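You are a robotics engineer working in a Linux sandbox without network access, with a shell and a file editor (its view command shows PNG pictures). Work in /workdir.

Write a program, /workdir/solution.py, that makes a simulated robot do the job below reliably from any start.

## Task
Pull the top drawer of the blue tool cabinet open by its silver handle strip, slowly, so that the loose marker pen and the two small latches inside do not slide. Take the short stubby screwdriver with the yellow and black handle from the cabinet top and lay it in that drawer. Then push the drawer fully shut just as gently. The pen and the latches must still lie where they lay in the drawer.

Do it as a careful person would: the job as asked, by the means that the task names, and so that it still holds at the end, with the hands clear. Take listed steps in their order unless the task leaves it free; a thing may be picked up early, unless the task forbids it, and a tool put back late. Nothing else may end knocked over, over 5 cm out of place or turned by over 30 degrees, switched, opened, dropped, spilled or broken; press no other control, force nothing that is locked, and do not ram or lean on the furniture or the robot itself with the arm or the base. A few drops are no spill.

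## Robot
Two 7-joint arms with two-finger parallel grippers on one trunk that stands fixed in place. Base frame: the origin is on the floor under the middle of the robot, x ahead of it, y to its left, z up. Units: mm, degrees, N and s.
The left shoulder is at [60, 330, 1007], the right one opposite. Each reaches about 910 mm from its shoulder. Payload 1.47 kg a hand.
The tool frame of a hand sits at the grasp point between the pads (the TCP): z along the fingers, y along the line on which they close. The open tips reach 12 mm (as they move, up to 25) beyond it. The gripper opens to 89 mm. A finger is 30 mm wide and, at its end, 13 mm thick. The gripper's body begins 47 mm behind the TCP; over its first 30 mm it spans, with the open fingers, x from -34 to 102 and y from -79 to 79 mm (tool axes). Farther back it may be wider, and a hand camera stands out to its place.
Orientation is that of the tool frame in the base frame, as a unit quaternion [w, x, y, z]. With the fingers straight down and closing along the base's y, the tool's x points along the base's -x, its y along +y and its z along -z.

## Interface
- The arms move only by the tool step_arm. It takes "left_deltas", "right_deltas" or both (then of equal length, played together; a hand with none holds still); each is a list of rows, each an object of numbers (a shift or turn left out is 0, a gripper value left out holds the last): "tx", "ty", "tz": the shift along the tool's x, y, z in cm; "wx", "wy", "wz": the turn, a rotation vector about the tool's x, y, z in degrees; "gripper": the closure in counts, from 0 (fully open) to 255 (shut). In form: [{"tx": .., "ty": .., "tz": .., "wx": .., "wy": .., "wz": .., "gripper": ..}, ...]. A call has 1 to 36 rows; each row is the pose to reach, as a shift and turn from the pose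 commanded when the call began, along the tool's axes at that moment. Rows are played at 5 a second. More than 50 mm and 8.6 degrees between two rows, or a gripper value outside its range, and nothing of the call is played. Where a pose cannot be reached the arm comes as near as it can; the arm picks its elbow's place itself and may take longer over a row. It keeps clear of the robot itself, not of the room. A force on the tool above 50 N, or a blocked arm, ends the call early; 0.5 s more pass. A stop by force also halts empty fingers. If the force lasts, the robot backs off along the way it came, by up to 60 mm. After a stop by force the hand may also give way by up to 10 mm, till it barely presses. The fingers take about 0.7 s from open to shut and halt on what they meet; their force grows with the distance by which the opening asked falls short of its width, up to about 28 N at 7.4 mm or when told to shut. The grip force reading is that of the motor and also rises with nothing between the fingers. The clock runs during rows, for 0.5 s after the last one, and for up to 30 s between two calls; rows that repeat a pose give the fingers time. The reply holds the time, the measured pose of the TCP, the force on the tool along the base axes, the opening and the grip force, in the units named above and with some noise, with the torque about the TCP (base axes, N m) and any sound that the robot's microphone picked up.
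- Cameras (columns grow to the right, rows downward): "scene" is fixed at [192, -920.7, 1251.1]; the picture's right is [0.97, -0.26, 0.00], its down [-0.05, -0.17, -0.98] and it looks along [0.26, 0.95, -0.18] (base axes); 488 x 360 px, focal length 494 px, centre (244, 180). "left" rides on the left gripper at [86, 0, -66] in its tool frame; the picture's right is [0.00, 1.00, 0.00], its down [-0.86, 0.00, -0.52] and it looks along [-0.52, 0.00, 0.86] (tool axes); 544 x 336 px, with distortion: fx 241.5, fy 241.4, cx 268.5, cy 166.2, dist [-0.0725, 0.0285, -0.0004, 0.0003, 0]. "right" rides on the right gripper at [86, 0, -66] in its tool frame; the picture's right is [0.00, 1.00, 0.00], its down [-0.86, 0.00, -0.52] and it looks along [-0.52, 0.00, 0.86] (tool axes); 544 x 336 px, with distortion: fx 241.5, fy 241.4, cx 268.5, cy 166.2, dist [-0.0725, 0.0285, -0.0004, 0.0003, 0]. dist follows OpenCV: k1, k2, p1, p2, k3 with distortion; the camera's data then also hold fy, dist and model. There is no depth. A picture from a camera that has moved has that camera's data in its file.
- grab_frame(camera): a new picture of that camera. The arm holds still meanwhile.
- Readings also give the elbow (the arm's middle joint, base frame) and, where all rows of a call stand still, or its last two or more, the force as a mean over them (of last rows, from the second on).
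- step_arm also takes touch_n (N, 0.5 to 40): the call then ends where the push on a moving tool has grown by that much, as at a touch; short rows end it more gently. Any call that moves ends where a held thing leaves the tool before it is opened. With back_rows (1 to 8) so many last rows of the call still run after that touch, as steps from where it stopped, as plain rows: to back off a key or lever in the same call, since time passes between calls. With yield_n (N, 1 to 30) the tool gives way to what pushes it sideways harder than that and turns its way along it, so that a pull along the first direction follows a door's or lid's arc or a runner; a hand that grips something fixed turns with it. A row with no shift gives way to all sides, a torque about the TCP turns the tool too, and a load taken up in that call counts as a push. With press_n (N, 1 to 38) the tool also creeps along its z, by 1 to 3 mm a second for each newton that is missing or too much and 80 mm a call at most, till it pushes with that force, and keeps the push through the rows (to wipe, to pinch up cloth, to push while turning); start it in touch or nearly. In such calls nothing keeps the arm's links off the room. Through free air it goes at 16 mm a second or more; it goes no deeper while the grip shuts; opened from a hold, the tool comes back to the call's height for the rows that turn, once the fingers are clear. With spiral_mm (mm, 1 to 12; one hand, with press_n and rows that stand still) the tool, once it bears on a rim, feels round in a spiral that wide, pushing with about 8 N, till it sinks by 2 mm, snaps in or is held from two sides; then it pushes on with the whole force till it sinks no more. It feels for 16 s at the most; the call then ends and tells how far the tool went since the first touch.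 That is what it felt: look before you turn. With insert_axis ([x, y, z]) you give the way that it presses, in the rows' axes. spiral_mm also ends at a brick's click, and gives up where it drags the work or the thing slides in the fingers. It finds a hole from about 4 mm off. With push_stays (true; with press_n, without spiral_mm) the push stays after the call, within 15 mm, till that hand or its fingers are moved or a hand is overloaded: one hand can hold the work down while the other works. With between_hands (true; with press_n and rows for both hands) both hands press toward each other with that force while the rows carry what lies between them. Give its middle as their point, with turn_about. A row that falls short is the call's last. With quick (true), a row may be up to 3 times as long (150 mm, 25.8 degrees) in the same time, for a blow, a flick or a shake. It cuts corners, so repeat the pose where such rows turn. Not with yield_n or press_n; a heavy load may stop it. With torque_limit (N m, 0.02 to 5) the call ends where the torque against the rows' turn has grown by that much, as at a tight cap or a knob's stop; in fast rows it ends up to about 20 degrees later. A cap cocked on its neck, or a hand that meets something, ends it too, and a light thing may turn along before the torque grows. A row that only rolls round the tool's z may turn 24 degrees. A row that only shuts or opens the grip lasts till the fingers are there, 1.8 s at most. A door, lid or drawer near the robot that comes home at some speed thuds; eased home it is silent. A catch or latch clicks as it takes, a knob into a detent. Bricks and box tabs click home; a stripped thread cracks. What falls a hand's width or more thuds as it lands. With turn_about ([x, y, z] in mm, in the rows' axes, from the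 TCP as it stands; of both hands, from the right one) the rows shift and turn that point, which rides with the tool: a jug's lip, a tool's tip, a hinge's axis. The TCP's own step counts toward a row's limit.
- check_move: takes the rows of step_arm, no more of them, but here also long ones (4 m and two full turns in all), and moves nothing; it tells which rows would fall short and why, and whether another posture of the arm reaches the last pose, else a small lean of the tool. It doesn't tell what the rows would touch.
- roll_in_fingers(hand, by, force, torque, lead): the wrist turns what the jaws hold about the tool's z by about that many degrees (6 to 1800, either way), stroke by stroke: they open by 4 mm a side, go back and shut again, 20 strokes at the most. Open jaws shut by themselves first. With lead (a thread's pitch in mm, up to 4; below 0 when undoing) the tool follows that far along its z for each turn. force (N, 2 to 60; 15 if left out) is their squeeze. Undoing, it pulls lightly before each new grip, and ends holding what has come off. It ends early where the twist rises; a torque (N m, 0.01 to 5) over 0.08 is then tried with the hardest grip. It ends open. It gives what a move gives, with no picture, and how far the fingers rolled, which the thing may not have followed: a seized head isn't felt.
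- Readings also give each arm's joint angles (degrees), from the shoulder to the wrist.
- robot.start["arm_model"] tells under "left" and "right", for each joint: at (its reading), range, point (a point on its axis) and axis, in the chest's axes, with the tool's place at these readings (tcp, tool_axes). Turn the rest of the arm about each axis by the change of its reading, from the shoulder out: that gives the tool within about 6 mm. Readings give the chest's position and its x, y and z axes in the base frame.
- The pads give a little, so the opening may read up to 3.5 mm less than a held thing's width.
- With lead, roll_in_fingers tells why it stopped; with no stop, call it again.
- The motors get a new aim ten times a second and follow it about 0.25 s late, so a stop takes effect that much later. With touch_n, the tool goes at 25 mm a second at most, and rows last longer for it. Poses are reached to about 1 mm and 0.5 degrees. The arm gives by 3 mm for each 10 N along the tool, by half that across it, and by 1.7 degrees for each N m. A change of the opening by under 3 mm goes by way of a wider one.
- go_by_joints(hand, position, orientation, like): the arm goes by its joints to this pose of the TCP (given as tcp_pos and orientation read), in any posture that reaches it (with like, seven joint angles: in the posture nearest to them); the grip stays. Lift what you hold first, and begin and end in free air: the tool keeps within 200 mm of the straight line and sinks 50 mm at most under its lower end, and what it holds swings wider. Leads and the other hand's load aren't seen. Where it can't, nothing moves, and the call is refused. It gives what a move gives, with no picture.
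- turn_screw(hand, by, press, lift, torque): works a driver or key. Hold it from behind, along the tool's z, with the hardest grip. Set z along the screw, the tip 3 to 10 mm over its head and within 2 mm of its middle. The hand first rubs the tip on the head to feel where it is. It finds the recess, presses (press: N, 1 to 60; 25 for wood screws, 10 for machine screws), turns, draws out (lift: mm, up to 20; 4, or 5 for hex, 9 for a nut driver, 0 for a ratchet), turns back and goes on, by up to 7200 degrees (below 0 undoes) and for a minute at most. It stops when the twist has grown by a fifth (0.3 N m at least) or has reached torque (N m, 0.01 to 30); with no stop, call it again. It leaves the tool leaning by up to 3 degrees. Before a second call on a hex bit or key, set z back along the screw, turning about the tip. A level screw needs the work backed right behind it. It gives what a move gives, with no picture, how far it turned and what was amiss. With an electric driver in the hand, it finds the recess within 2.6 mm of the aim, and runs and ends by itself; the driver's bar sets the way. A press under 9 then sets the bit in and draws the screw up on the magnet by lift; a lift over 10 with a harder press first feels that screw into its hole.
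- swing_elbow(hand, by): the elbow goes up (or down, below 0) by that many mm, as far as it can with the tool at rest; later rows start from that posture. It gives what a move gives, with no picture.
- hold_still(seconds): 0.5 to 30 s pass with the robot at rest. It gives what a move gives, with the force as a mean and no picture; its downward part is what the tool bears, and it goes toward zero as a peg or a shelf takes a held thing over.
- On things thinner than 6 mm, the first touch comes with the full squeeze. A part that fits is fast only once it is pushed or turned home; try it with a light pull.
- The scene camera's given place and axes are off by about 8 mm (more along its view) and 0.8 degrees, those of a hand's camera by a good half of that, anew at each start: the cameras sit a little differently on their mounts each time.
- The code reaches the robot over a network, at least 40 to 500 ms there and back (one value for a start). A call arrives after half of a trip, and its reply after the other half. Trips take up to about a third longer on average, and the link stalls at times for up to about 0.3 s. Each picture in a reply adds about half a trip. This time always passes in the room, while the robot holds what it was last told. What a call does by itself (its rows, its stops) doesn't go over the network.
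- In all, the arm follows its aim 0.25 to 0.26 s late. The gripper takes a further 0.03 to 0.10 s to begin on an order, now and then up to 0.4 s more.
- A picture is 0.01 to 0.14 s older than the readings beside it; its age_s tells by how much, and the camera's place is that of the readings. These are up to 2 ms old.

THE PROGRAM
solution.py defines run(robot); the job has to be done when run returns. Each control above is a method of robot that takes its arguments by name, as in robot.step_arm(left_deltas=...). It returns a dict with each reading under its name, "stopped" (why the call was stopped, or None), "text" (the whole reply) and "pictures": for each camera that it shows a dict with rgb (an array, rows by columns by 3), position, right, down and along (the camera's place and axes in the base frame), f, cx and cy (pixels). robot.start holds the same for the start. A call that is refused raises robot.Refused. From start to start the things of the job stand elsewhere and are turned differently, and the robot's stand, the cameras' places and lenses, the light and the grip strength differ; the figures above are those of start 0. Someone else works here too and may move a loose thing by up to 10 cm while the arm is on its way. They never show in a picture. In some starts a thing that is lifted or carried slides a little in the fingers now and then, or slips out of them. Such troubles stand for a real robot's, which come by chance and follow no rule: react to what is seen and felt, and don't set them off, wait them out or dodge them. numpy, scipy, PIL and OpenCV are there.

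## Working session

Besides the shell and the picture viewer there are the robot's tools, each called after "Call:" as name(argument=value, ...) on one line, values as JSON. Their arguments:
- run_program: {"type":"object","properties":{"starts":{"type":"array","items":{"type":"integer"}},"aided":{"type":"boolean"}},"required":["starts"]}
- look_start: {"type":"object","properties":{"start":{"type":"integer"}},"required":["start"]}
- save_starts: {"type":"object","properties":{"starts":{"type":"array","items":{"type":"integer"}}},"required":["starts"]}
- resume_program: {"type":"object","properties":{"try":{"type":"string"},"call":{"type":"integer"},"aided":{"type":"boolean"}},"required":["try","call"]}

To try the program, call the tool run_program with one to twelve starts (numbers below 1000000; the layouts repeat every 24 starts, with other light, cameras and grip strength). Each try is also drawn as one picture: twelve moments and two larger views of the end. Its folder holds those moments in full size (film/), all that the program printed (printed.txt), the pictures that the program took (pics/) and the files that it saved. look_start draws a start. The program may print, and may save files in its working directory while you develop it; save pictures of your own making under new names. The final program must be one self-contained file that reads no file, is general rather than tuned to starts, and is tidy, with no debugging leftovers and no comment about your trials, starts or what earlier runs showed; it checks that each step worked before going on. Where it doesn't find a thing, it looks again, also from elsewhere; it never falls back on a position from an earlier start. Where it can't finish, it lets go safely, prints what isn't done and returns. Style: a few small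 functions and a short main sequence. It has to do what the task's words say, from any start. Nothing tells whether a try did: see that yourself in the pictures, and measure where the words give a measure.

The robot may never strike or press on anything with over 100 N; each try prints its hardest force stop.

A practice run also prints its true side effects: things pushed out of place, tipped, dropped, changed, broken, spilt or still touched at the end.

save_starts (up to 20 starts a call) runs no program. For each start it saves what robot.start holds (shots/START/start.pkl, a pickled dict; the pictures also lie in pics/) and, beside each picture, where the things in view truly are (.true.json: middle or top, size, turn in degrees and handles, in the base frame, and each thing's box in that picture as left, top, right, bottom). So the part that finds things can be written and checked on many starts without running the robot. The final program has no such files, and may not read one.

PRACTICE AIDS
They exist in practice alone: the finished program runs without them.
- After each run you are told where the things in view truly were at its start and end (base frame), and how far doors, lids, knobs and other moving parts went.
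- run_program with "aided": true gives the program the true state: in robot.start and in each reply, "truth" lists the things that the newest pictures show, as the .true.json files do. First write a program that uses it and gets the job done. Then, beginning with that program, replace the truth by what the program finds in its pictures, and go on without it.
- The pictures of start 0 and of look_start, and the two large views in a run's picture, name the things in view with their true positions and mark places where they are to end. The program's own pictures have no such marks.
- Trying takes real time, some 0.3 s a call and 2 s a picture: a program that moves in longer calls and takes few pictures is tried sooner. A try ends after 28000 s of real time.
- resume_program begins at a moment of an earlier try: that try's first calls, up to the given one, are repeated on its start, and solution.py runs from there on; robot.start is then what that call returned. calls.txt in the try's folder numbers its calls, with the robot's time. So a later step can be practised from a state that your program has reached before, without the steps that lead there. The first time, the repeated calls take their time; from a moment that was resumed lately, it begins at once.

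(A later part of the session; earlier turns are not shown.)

View /workdir/pics/m_scene0.png

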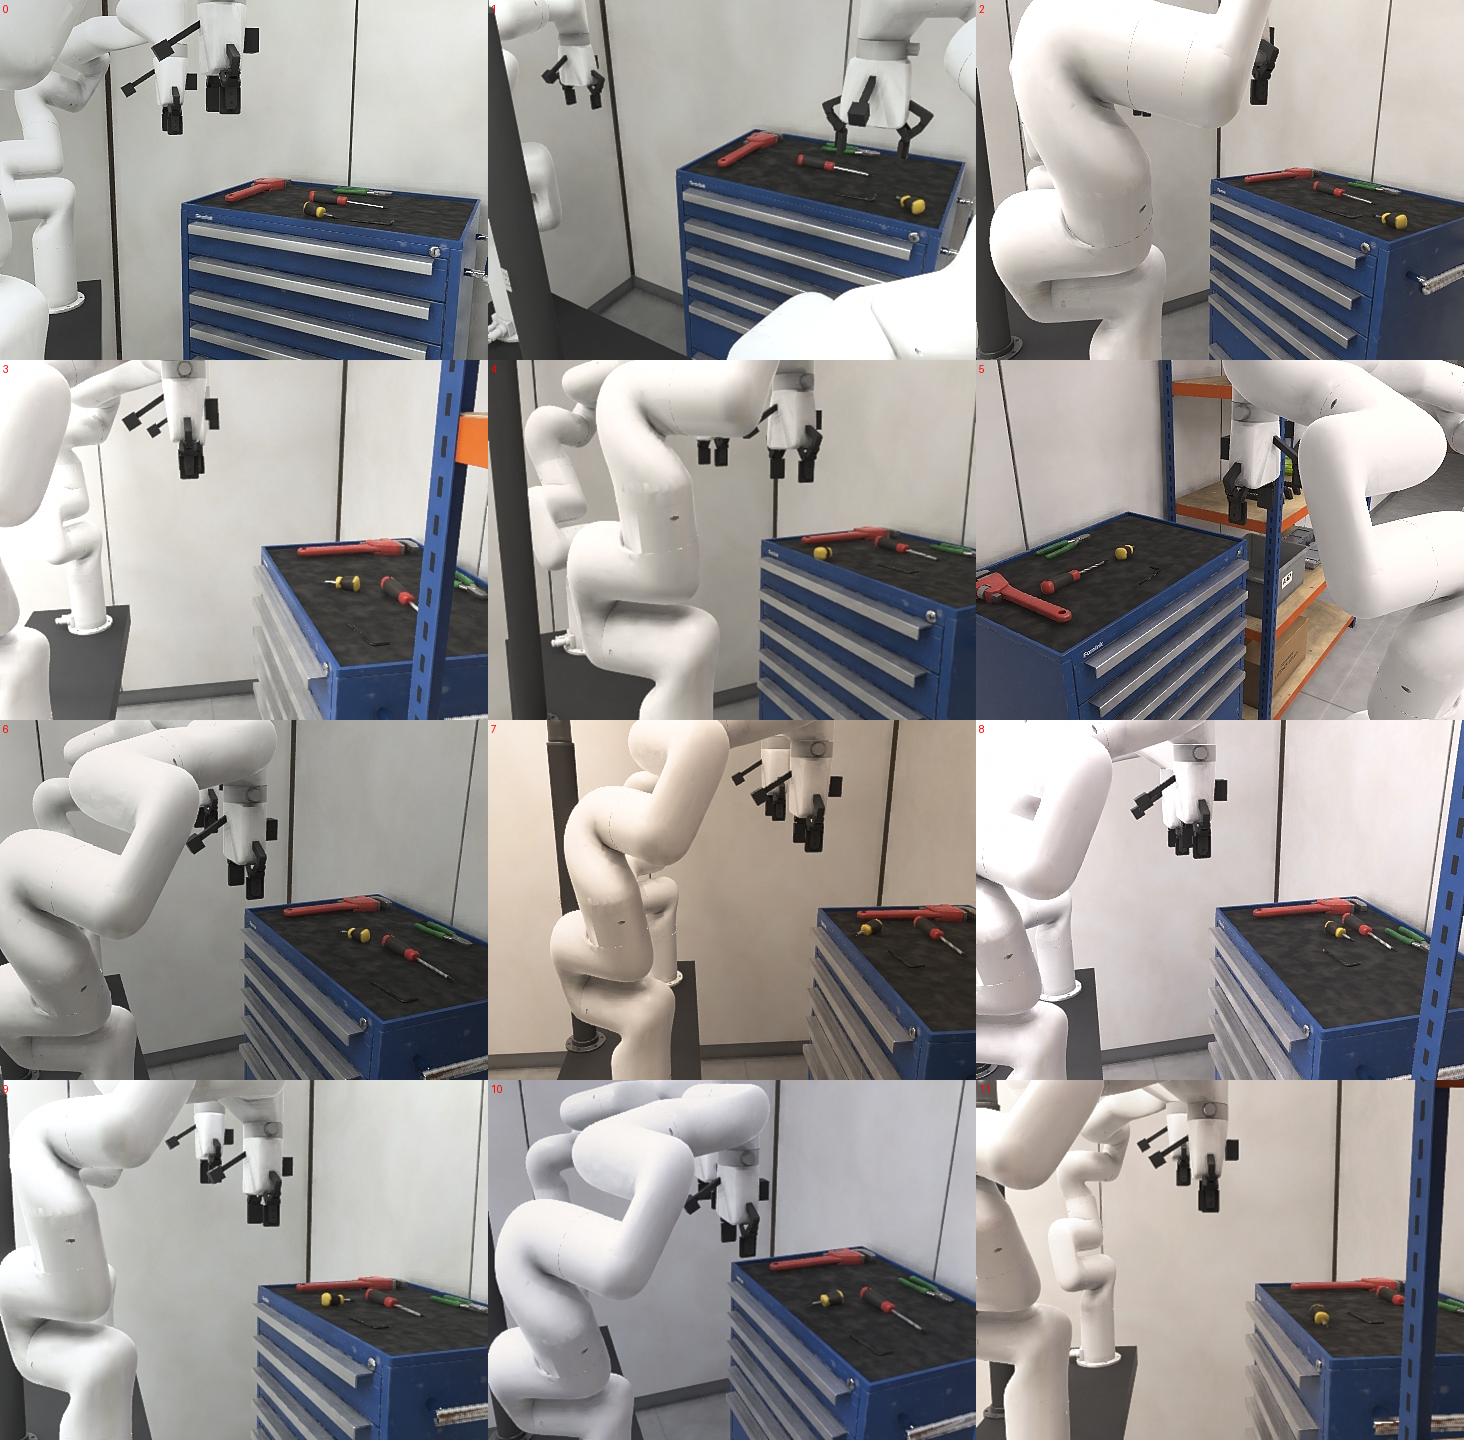

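View /workdir/pics/m_left0.png

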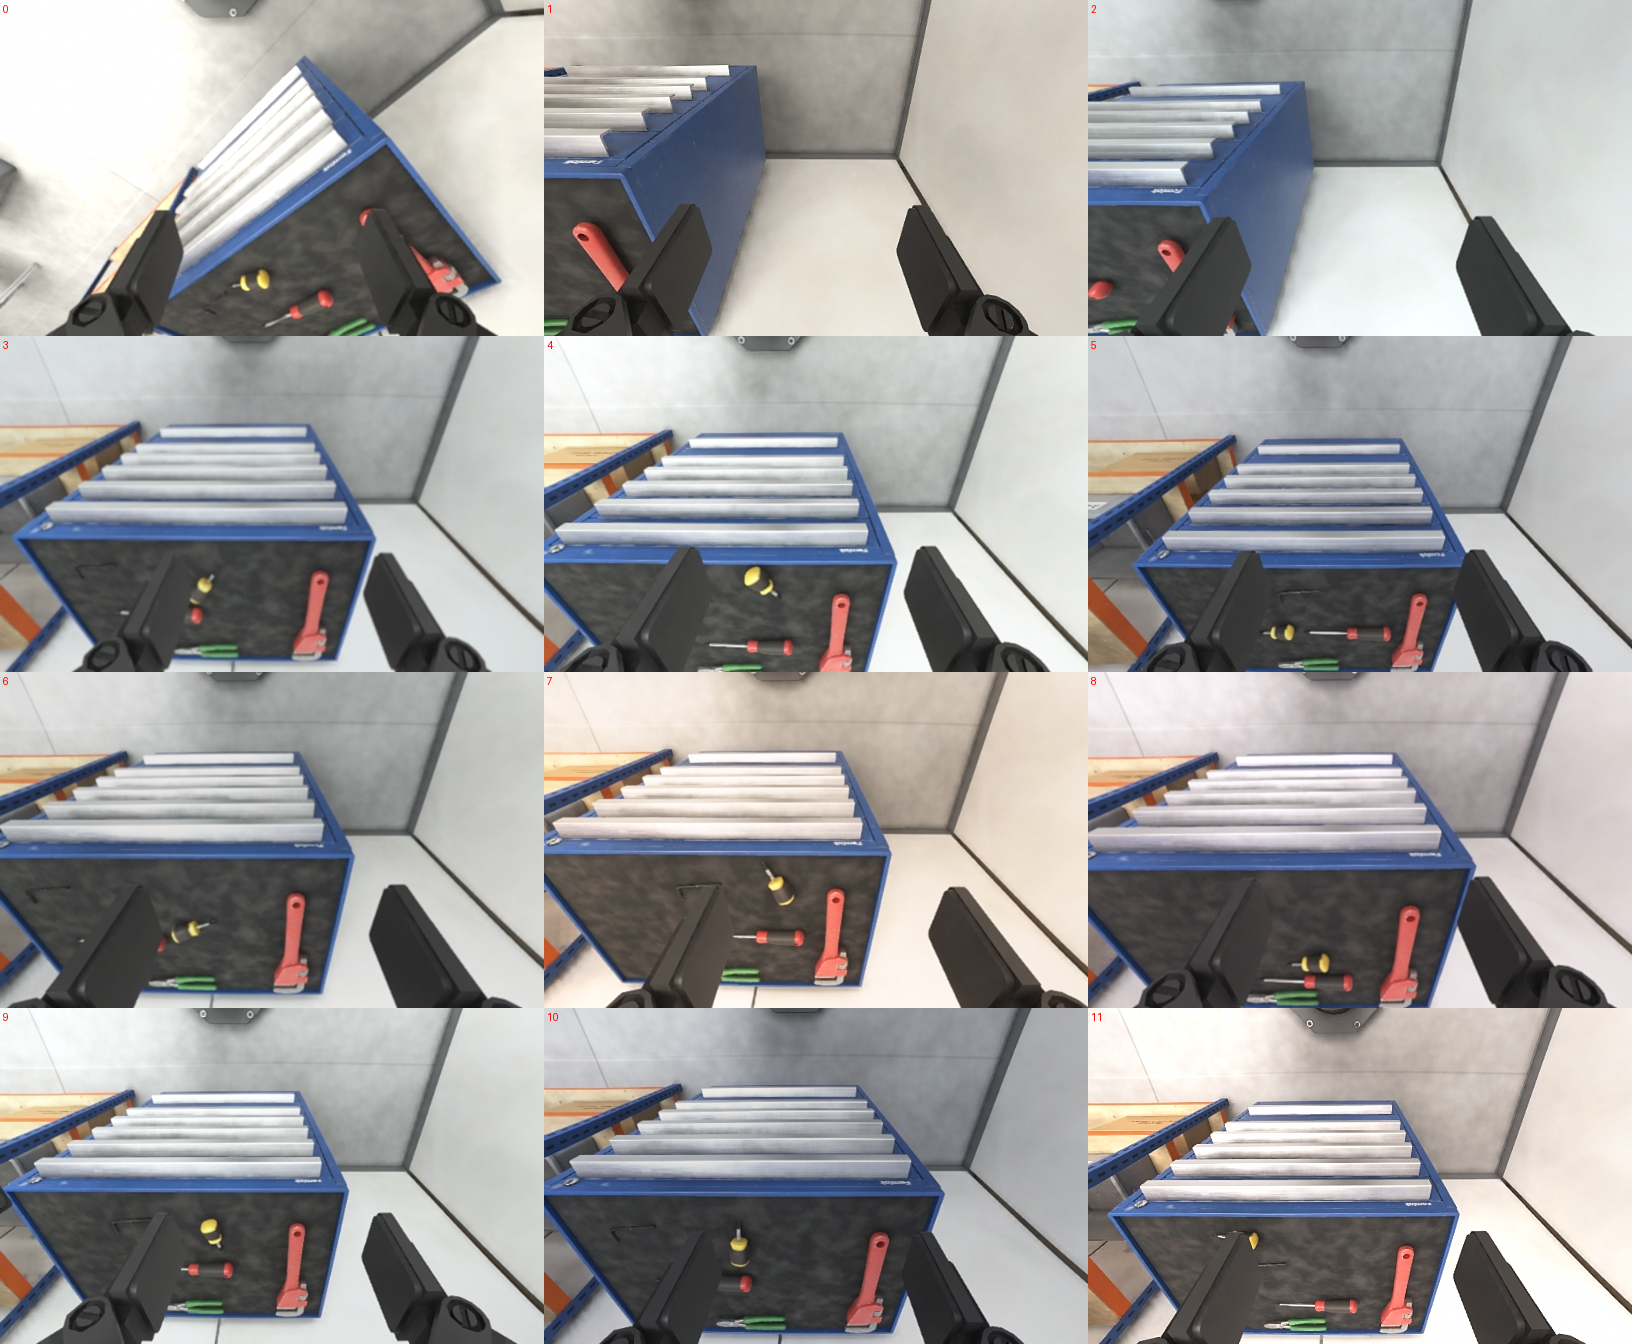

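View /workdir/pics/m_right0.png

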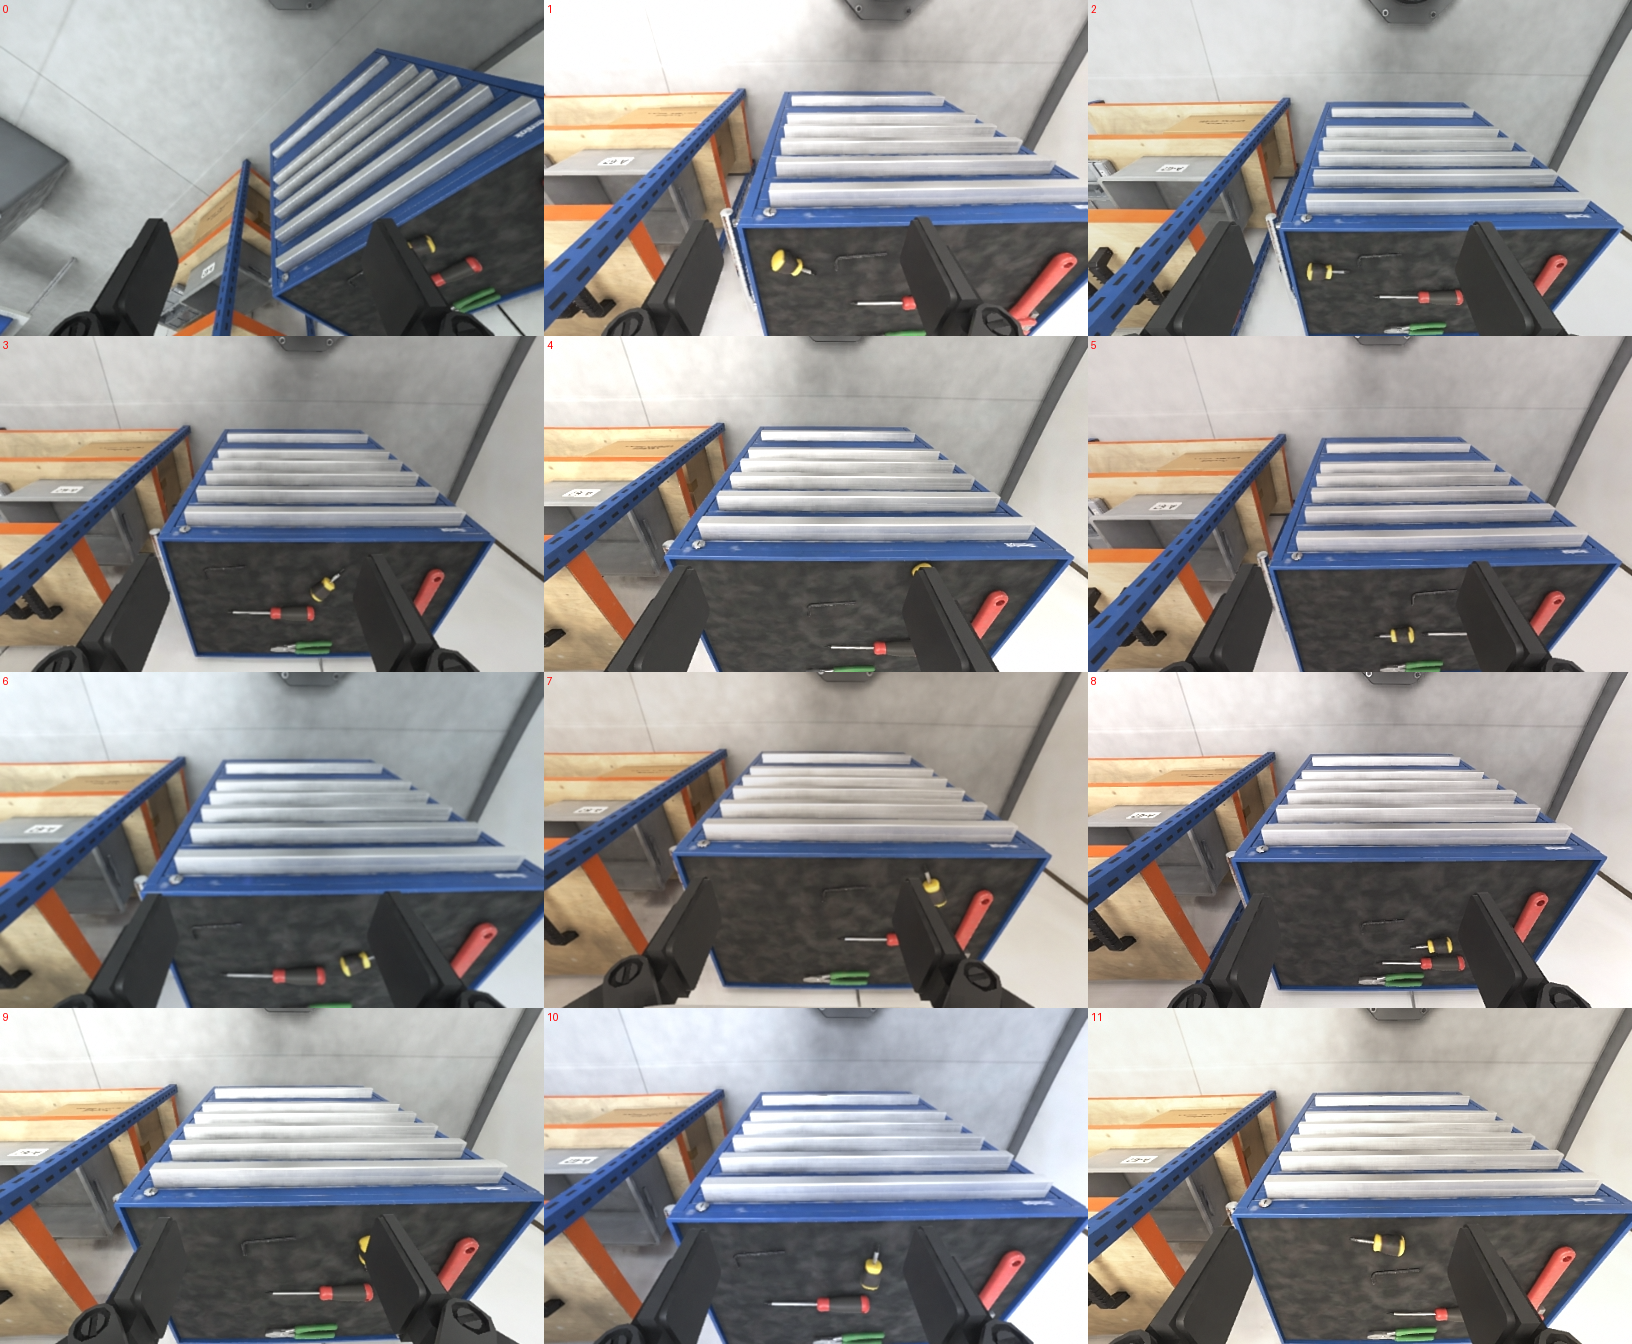

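```bash
cd /workdir; cat shots/9/pics/000_scene.true.json; echo; cat shots/1/pics/000_scene.true.json; python3 -c "
from PIL import Image
a=Image.open('shots/1/pics/000_scene.png').crop((180,110,488,300)).resize((1232,760),Image.LANCZOS)
b=Image.open('shots/3/pics/000_scene.png').crop((230,160,488,360)).resize((1032,800),Image.LANCZOS)
im=Image.new('RGB',(1232,1560)); im.paste(a,(0,0)); im.paste(b,(0,760)); im.save('pics/z.png')"
```

```text
{"time_s": 0.0, "things": [{"name": "top tool cabinet drawer", "centre": [646.0, 0.0, 872.0], "handles": [[483.0, 0.0, 912.0]], "moves": "slides", "axis": [-1.0, 0.0, 0.0], "now": 0.0, "shut_open": [0.0, 375.0], "box": [251, 220, 382, 347]}, {"name": "stubby screwdriver", "centre": [640.0, 73.0, 976.0], "size": [95.0, 36.0, 33.0], "yaw": 11.0, "tilt": 0, "foot_top_z": [960.0, 993.0], "handles": [[615.0, 68.0, 976.0]], "box": [322, 213, 355, 227]}, {"name": "hex key", "centre": [617.0, -103.0, 962.0], "size": [95.0, 36.0, 5.0], "yaw": -84.0, "tilt": 0, "foot_top_z": [960.0, 965.0], "handles": [[601.0, -95.0, 962.0]], "box": [349, 237, 390, 249]}, {"name": "flat screwdriver", "centre": [748.0, -5.0, 975.0], "size": [214.0, 34.0, 31.0], "yaw": -86.0, "tilt": 0, "foot_top_z": [960.0, 991.0], "handles": [[744.0, 55.0, 975.0]], "box": [366, 209, 427, 238]}]}
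{"time_s": 0.0, "things": [{"name": "top tool cabinet drawer", "centre": [646.0, -100.0, 872.0], "handles": [[483.0, -100.0, 912.0]], "moves": "slides", "axis": [-1.0, 0.0, 0.0], "now": 0.0, "shut_open": [0.0, 375.0], "box": [195, 185, 440, 278]}, {"name": "stubby screwdriver", "centre": [617.0, -349.0, 976.0], "size": [95.0, 36.0, 33.0], "yaw": 50.0, "tilt": 0, "foot_top_z": [960.0, 993.0], "handles": [[600.0, -369.0, 976.0]], "box": [405, 195, 437, 214]}, {"name": "hex key", "centre": [617.0, -233.0, 962.0], "size": [95.0, 36.0, 5.0], "yaw": -84.0, "tilt": 0, "foot_top_z": [960.0, 965.0], "handles": [[601.0, -225.0, 962.0]], "box": [347, 193, 389, 202]}]}
```

View /workdir/pics/z.png

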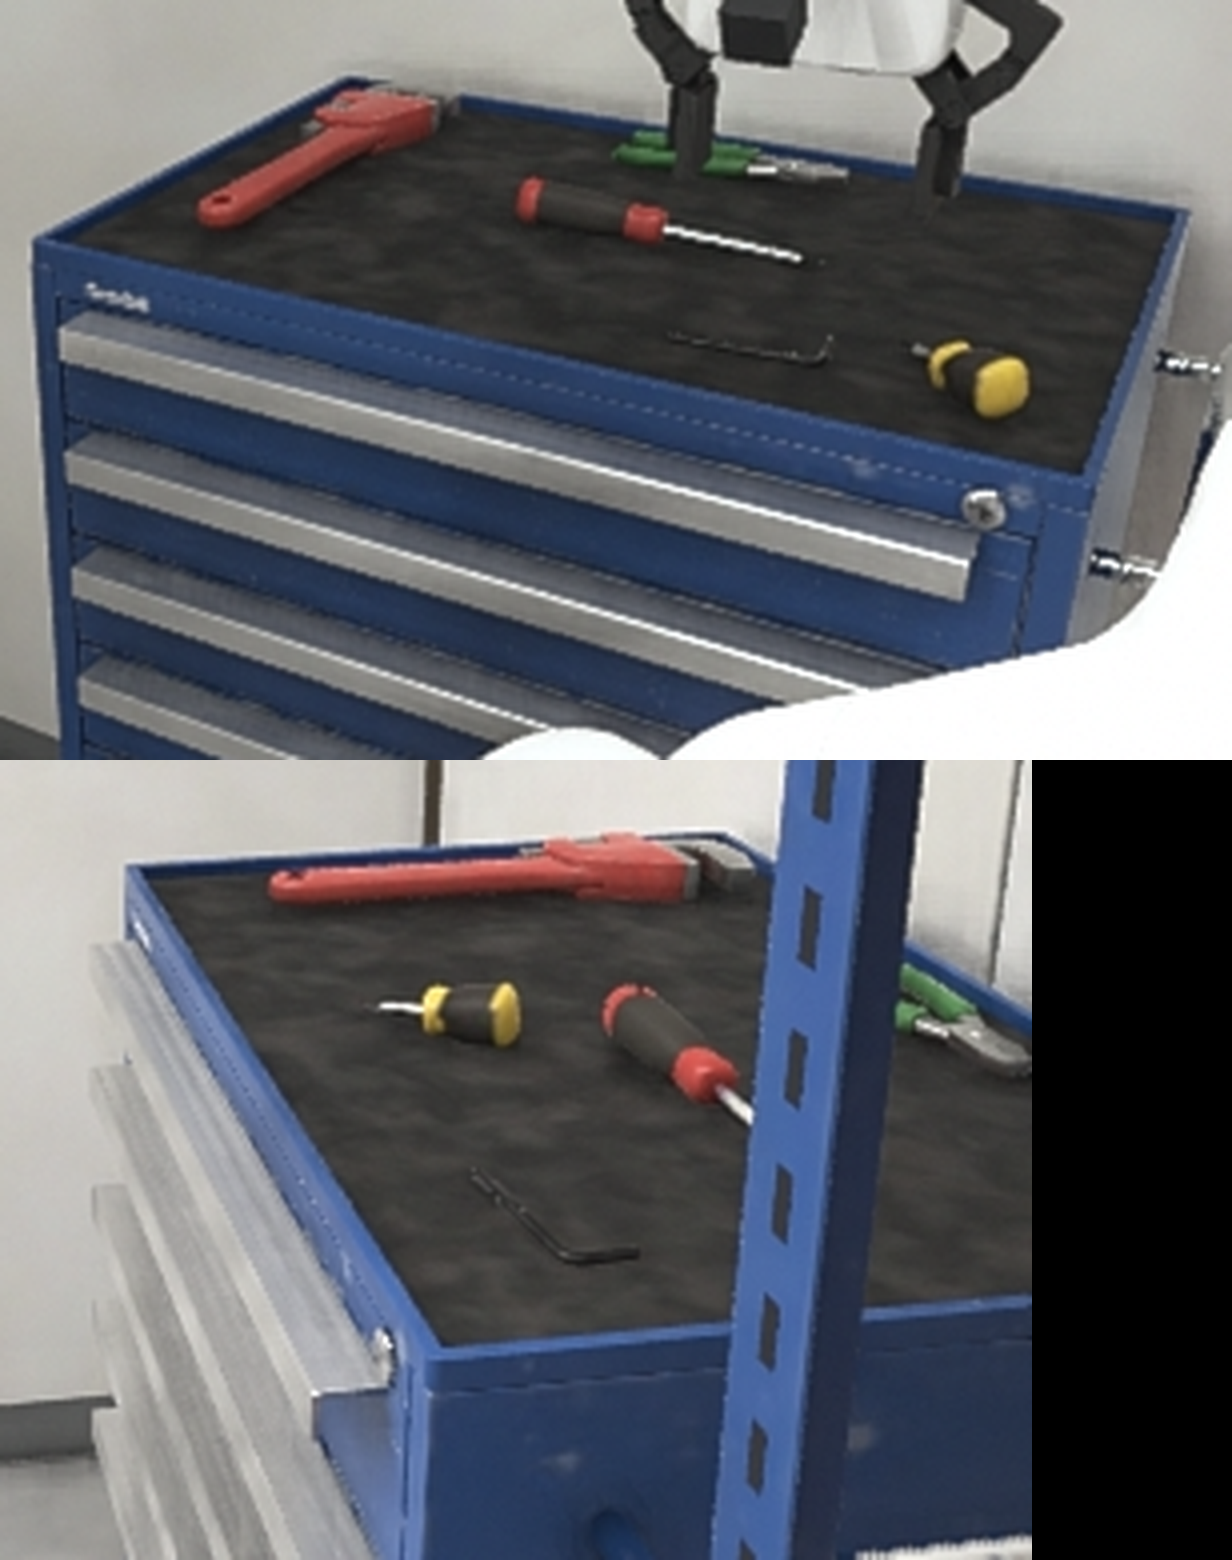

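```bash
mkdir -p /workdir/dev; cd /workdir; cat > dev/lib.py <<'EOF'
import pickle, json, numpy as np, cv2
from scipy.spatial.transform import Rotation as Rot
def load(s):
    d=pickle.load(open(f'/workdir/shots/{s}/start.pkl','rb'))
    th={}
    for c in ['scene','left','right']:
        for t in json.load(open(f'/workdir/shots/{s}/pics/000_{c}.true.json'))['things']: th[t['name']]=t
    return d,th
def cabframe(th):
    dr=th['top tool cabinet drawer']
    u=-np.array(dr['axis'],float); u/=np.linalg.norm(u); v=np.cross([0,0,1],u)
    o=np.array(dr['handles'][0],float); o[2]=0
    return o,np.array([u,v,[0,0,1]]).T
def project(p,P):
    P=np.asarray(P,float); d=P-np.asarray(p['position'])
    z=d@np.asarray(p['along']); z=np.where(z>1,z,np.nan)
    x=d@np.asarray(p['right'])/z; y=d@np.asarray(p['down'])/z
    if 'dist' in p:
        k1,k2,p1,p2,k3=p['dist']; r=x*x+y*y; g=1+r*(k1+r*(k2+r*k3))
        x,y=x*g+2*p1*x*y+p2*(r+2*x*x), y*g+p1*(r+2*y*y)+2*p2*x*y
    return np.stack([p['f']*x+p['cx'],p.get('fy',p['f'])*y+p['cy']],-1)
def ray(p,uv):
    K=np.array([[p['f'],0,p['cx']],[0,p.get('fy',p['f']),p['cy']],[0,0,1]])
    n=cv2.undistortPoints(np.asarray(uv,float).reshape(-1,1,2),K,np.asarray(p.get('dist',np.zeros(5)),float)).reshape(-1,2)
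    return n[:,:1]*np.asarray(p['right'])+n[:,1:]*np.asarray(p['down'])+np.asarray(p['along'])
def sample(p,P):
    uv=np.nan_to_num(project(p,P),nan=-99).astype(np.float32)
    return cv2.remap(p['rgb'],uv[...,0],uv[...,1],cv2.INTER_CUBIC)
def loadpic(path):
    p=json.load(open(path.replace('.png','.json'))); p['rgb']=cv2.imread(path)[...,::-1].copy(); return p
def save(name,im): cv2.imwrite('/workdir/pics/'+name,np.ascontiguousarray(im[...,::-1]) if im.ndim==3 else im)
EOF
cat > dev/m1.py <<'EOF'
from lib import *
ims=[]
for z in (960,972):
    acc=[]
    for s in range(40):
        d,th=load(s); o,R=cabframe(th)
        U,V=np.meshgrid(np.arange(520,-60,-1.),np.arange(400,-400,-1.),indexing='ij')
        P=o+np.stack([U,V,U*0+z],-1)@R.T
        for c in ('left','right'): acc.append(sample(d['pictures'][c],P))
    m=np.median(np.array(acc),0).astype(np.uint8)
    m=np.clip(m*1.4,0,255).astype(np.uint8)
    for u in range(0,520,50): cv2.line(m,(0,520-u),(12,520-u),(255,0,0)); cv2.putText(m,str(u),(14,524-u),0,0.35,(255,0,0))
    for v in range(-350,400,50): cv2.line(m,(400-v,0),(400-v,12),(255,0,0)); cv2.putText(m,str(v),(390-v,22),0,0.35,(255,0,0))
    ims.append(m)
save('z.png',np.vstack(ims))
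EOF
cd dev; python3 m1.py
```

```text
(no output)
```

View /workdir/pics/z.png

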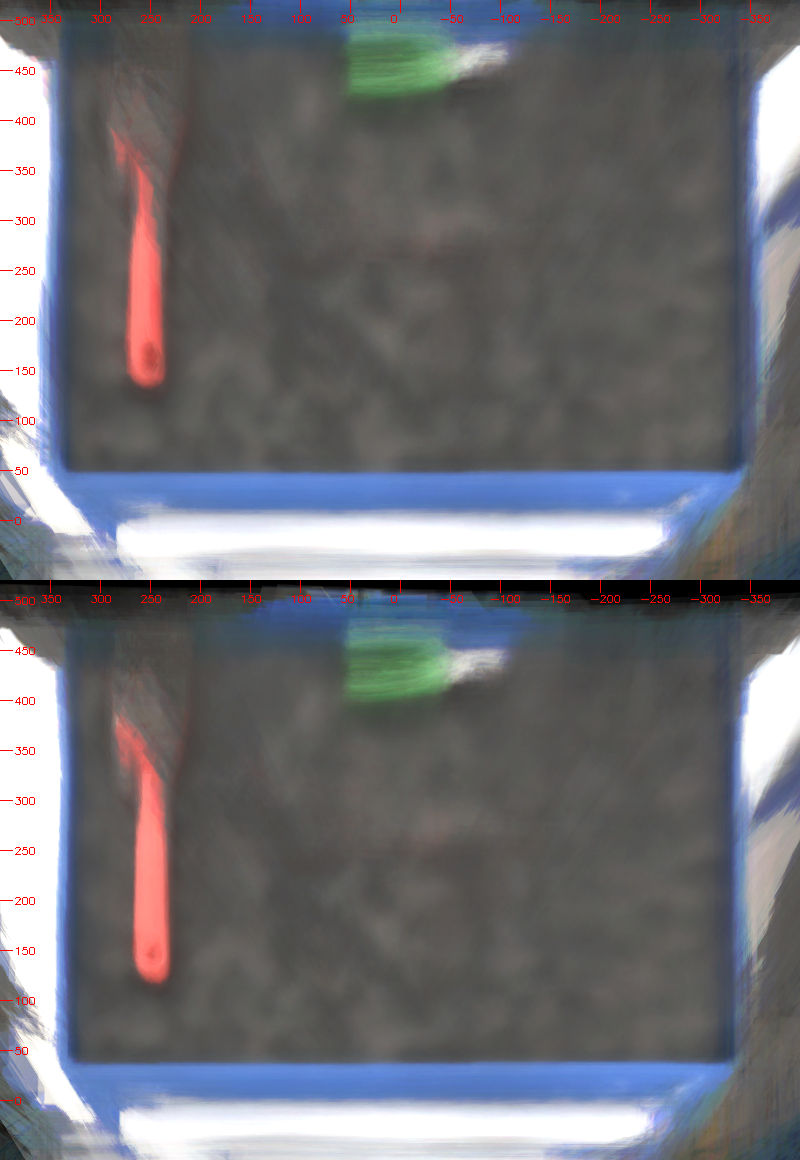

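```bash
cd /workdir/dev; cat > arm.py <<'EOF'
from lib import *
from scipy.optimize import least_squares
D0,_=load(0)
def fk(side,q,d=D0):
    m=d['arm_model'][side]; R=np.eye(3); t=np.zeros(3); pts=[]; axs=[]
    for i in range(7):
        p=R@np.array(m['point'][i])+t; a=R@np.array(m['axis'][i]); a/=np.linalg.norm(a)
        pts.append(p); axs.append(a)
        Q=Rot.from_rotvec(a*np.radians(q[i]-m['at'][i])).as_matrix()
        R=Q@R; t=Q@(t-p)+p
    c=np.array([0,0,1007.])
    return R@np.array(m['tcp'])+t+c, R@np.array(m['tool_axes']).T, np.array(pts)+c, np.array(axs)
def ik(side,p,R,q0,w=0.02):
    rg=np.array(D0['arm_model'][side]['range'])
    def f(q):
        a,B,_,_=fk(side,q)
        return np.r_[a-p,200*Rot.from_matrix(B@R.T).as_rotvec(),w*(q-q0)]
    r=least_squares(f,np.clip(q0,rg[:,0]+3,rg[:,1]-3),bounds=(rg[:,0]+2,rg[:,1]-2))
    return r.x,np.linalg.norm(r.fun[:6])
if __name__=='__main__':
    np.set_printoptions(precision=0,suppress=True,linewidth=160)
    for s in (1,2,3,4):
        d,_=load(s)
        for side in ('left','right'):
            a,B,pts,_=fk(side,d[side+'_joint angles']); print(s,side,d[side+'_joint angles'],a-d[side+'_tcp_pos'],pts[3],d[side+'_elbow'])
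    for side in ('left','right'):
        a,B,pts,ax=fk(side,[0]*7); print(side,a,B,pts,ax,sep='\n')
    d,_=load(7); p=d['pictures']['scene']
    for uv in [(97,323),(205,250),(208,358),(75,358)]:
        r=ray(p,[uv])[0]; print(uv,p['position']+r*(740-p['position'][2])/r[2])
    d,_=load(3); p=d['pictures']['scene']
    for uv in [(90,267),(128,247),(115,358),(25,255)]:
        r=ray(p,[uv])[0]; print(uv,p['position']+r*(740-p['position'][2])/r[2])
EOF
python3 arm.py
```

```text
1 left [-55.9, -15.2, 28.5, 100.5, 7.2, 92.8, 152.2] [-0.  0.  0.] [  63.  289. 1302.] [64.1, 290.2, 1302.1]
1 right [78.3, -52.9, -33.6, 109.6, -29.1, 115.0, -136.8] [ 0.  0. -0.] [  46. -539. 1219.] [45.3, -538.4, 1219.0]
2 left [-65.7, -12.2, 30.3, 90.4, 6.2, 100.0, 145.1] [-0.  0.  0.] [  77.  303. 1303.] [77.7, 303.1, 1302.0]
2 right [67.7, -35.2, -23.8, 96.4, -15.0, 115.6, -138.8] [0. 0. 0.] [  30. -458. 1274.] [28.1, -459.3, 1275.8]
3 left [35.7, -7.6, 0.1, 80.3, 0.0, 107.3, -144.2] [0. 1. 0.] [  71.  322. 1304.] [71.5, 321.9, 1304.0]
3 right [75.5, -19.4, -31.7, 80.8, -11.2, 115.5, -139.6] [-0.  0. -0.] [  73. -390. 1298.] [71.4, -390.4, 1296.7]
4 left [59.2, -26.3, -20.8, 99.1, -9.4, 105.5, -142.2] [-0.  0.  0.] [  32.  413. 1291.] [31.5, 412.9, 1288.5]
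4 right [44.8, -11.7, -7.5, 91.6, -1.5, 100.0, -142.8] [ 0.  0. -0.] [  59. -341. 1304.] [59.4, -339.2, 1301.6]
left
[ -41.  330. 1889.]
[[-1. -0. -0.]
 [ 0. -1. -0.]
 [-0. -0.  1.]]
[[  60.  330. 1007.]
 [  60.  330. 1007.]
 [  60.  330. 1300.]
 [ 112.  330. 1300.]
 [  35.  330. 1643.]
 [  35.  330. 1643.]
 [ -41.  330. 1740.]]
[[ 0.  0. -1.]
 [-0.  1.  0.]
 [ 0. -0. -1.]
 [-0.  1.  0.]
 [ 0.  0. -1.]
 [-0.  1.  0.]
 [ 0.  0. -1.]]
right
[ -41. -330. 1889.]
[[-1.  0.  0.]
 [-0. -1.  0.]
 [ 0.  0.  1.]]
[[  60. -330. 1007.]
 [  60. -330. 1007.]
 [  60. -330. 1300.]
 [ 113. -330. 1300.]
 [  35. -330. 1642.]
 [  35. -330. 1642.]
 [ -41. -330. 1739.]]
[[ 0.  0.  1.]
 [ 0.  1.  0.]
 [ 0. -0.  1.]
 [ 0.  1. -0.]
 [ 0. -0.  1.]
 [-0.  1. -0.]
 [ 0.  0.  1.]]
(97, 323) [-125.   15.  740.]
(205, 250) [135. 412. 740.]
(208, 358) [ 133. -142.  740.]
(75, 358) [-145. -117.  740.]
(90, 267) [ 32. 301. 740.]
(128, 247) [130. 431. 740.]
(115, 358) [ 155. -142.  740.]
(25, 255) [-181.  412.  740.]
```

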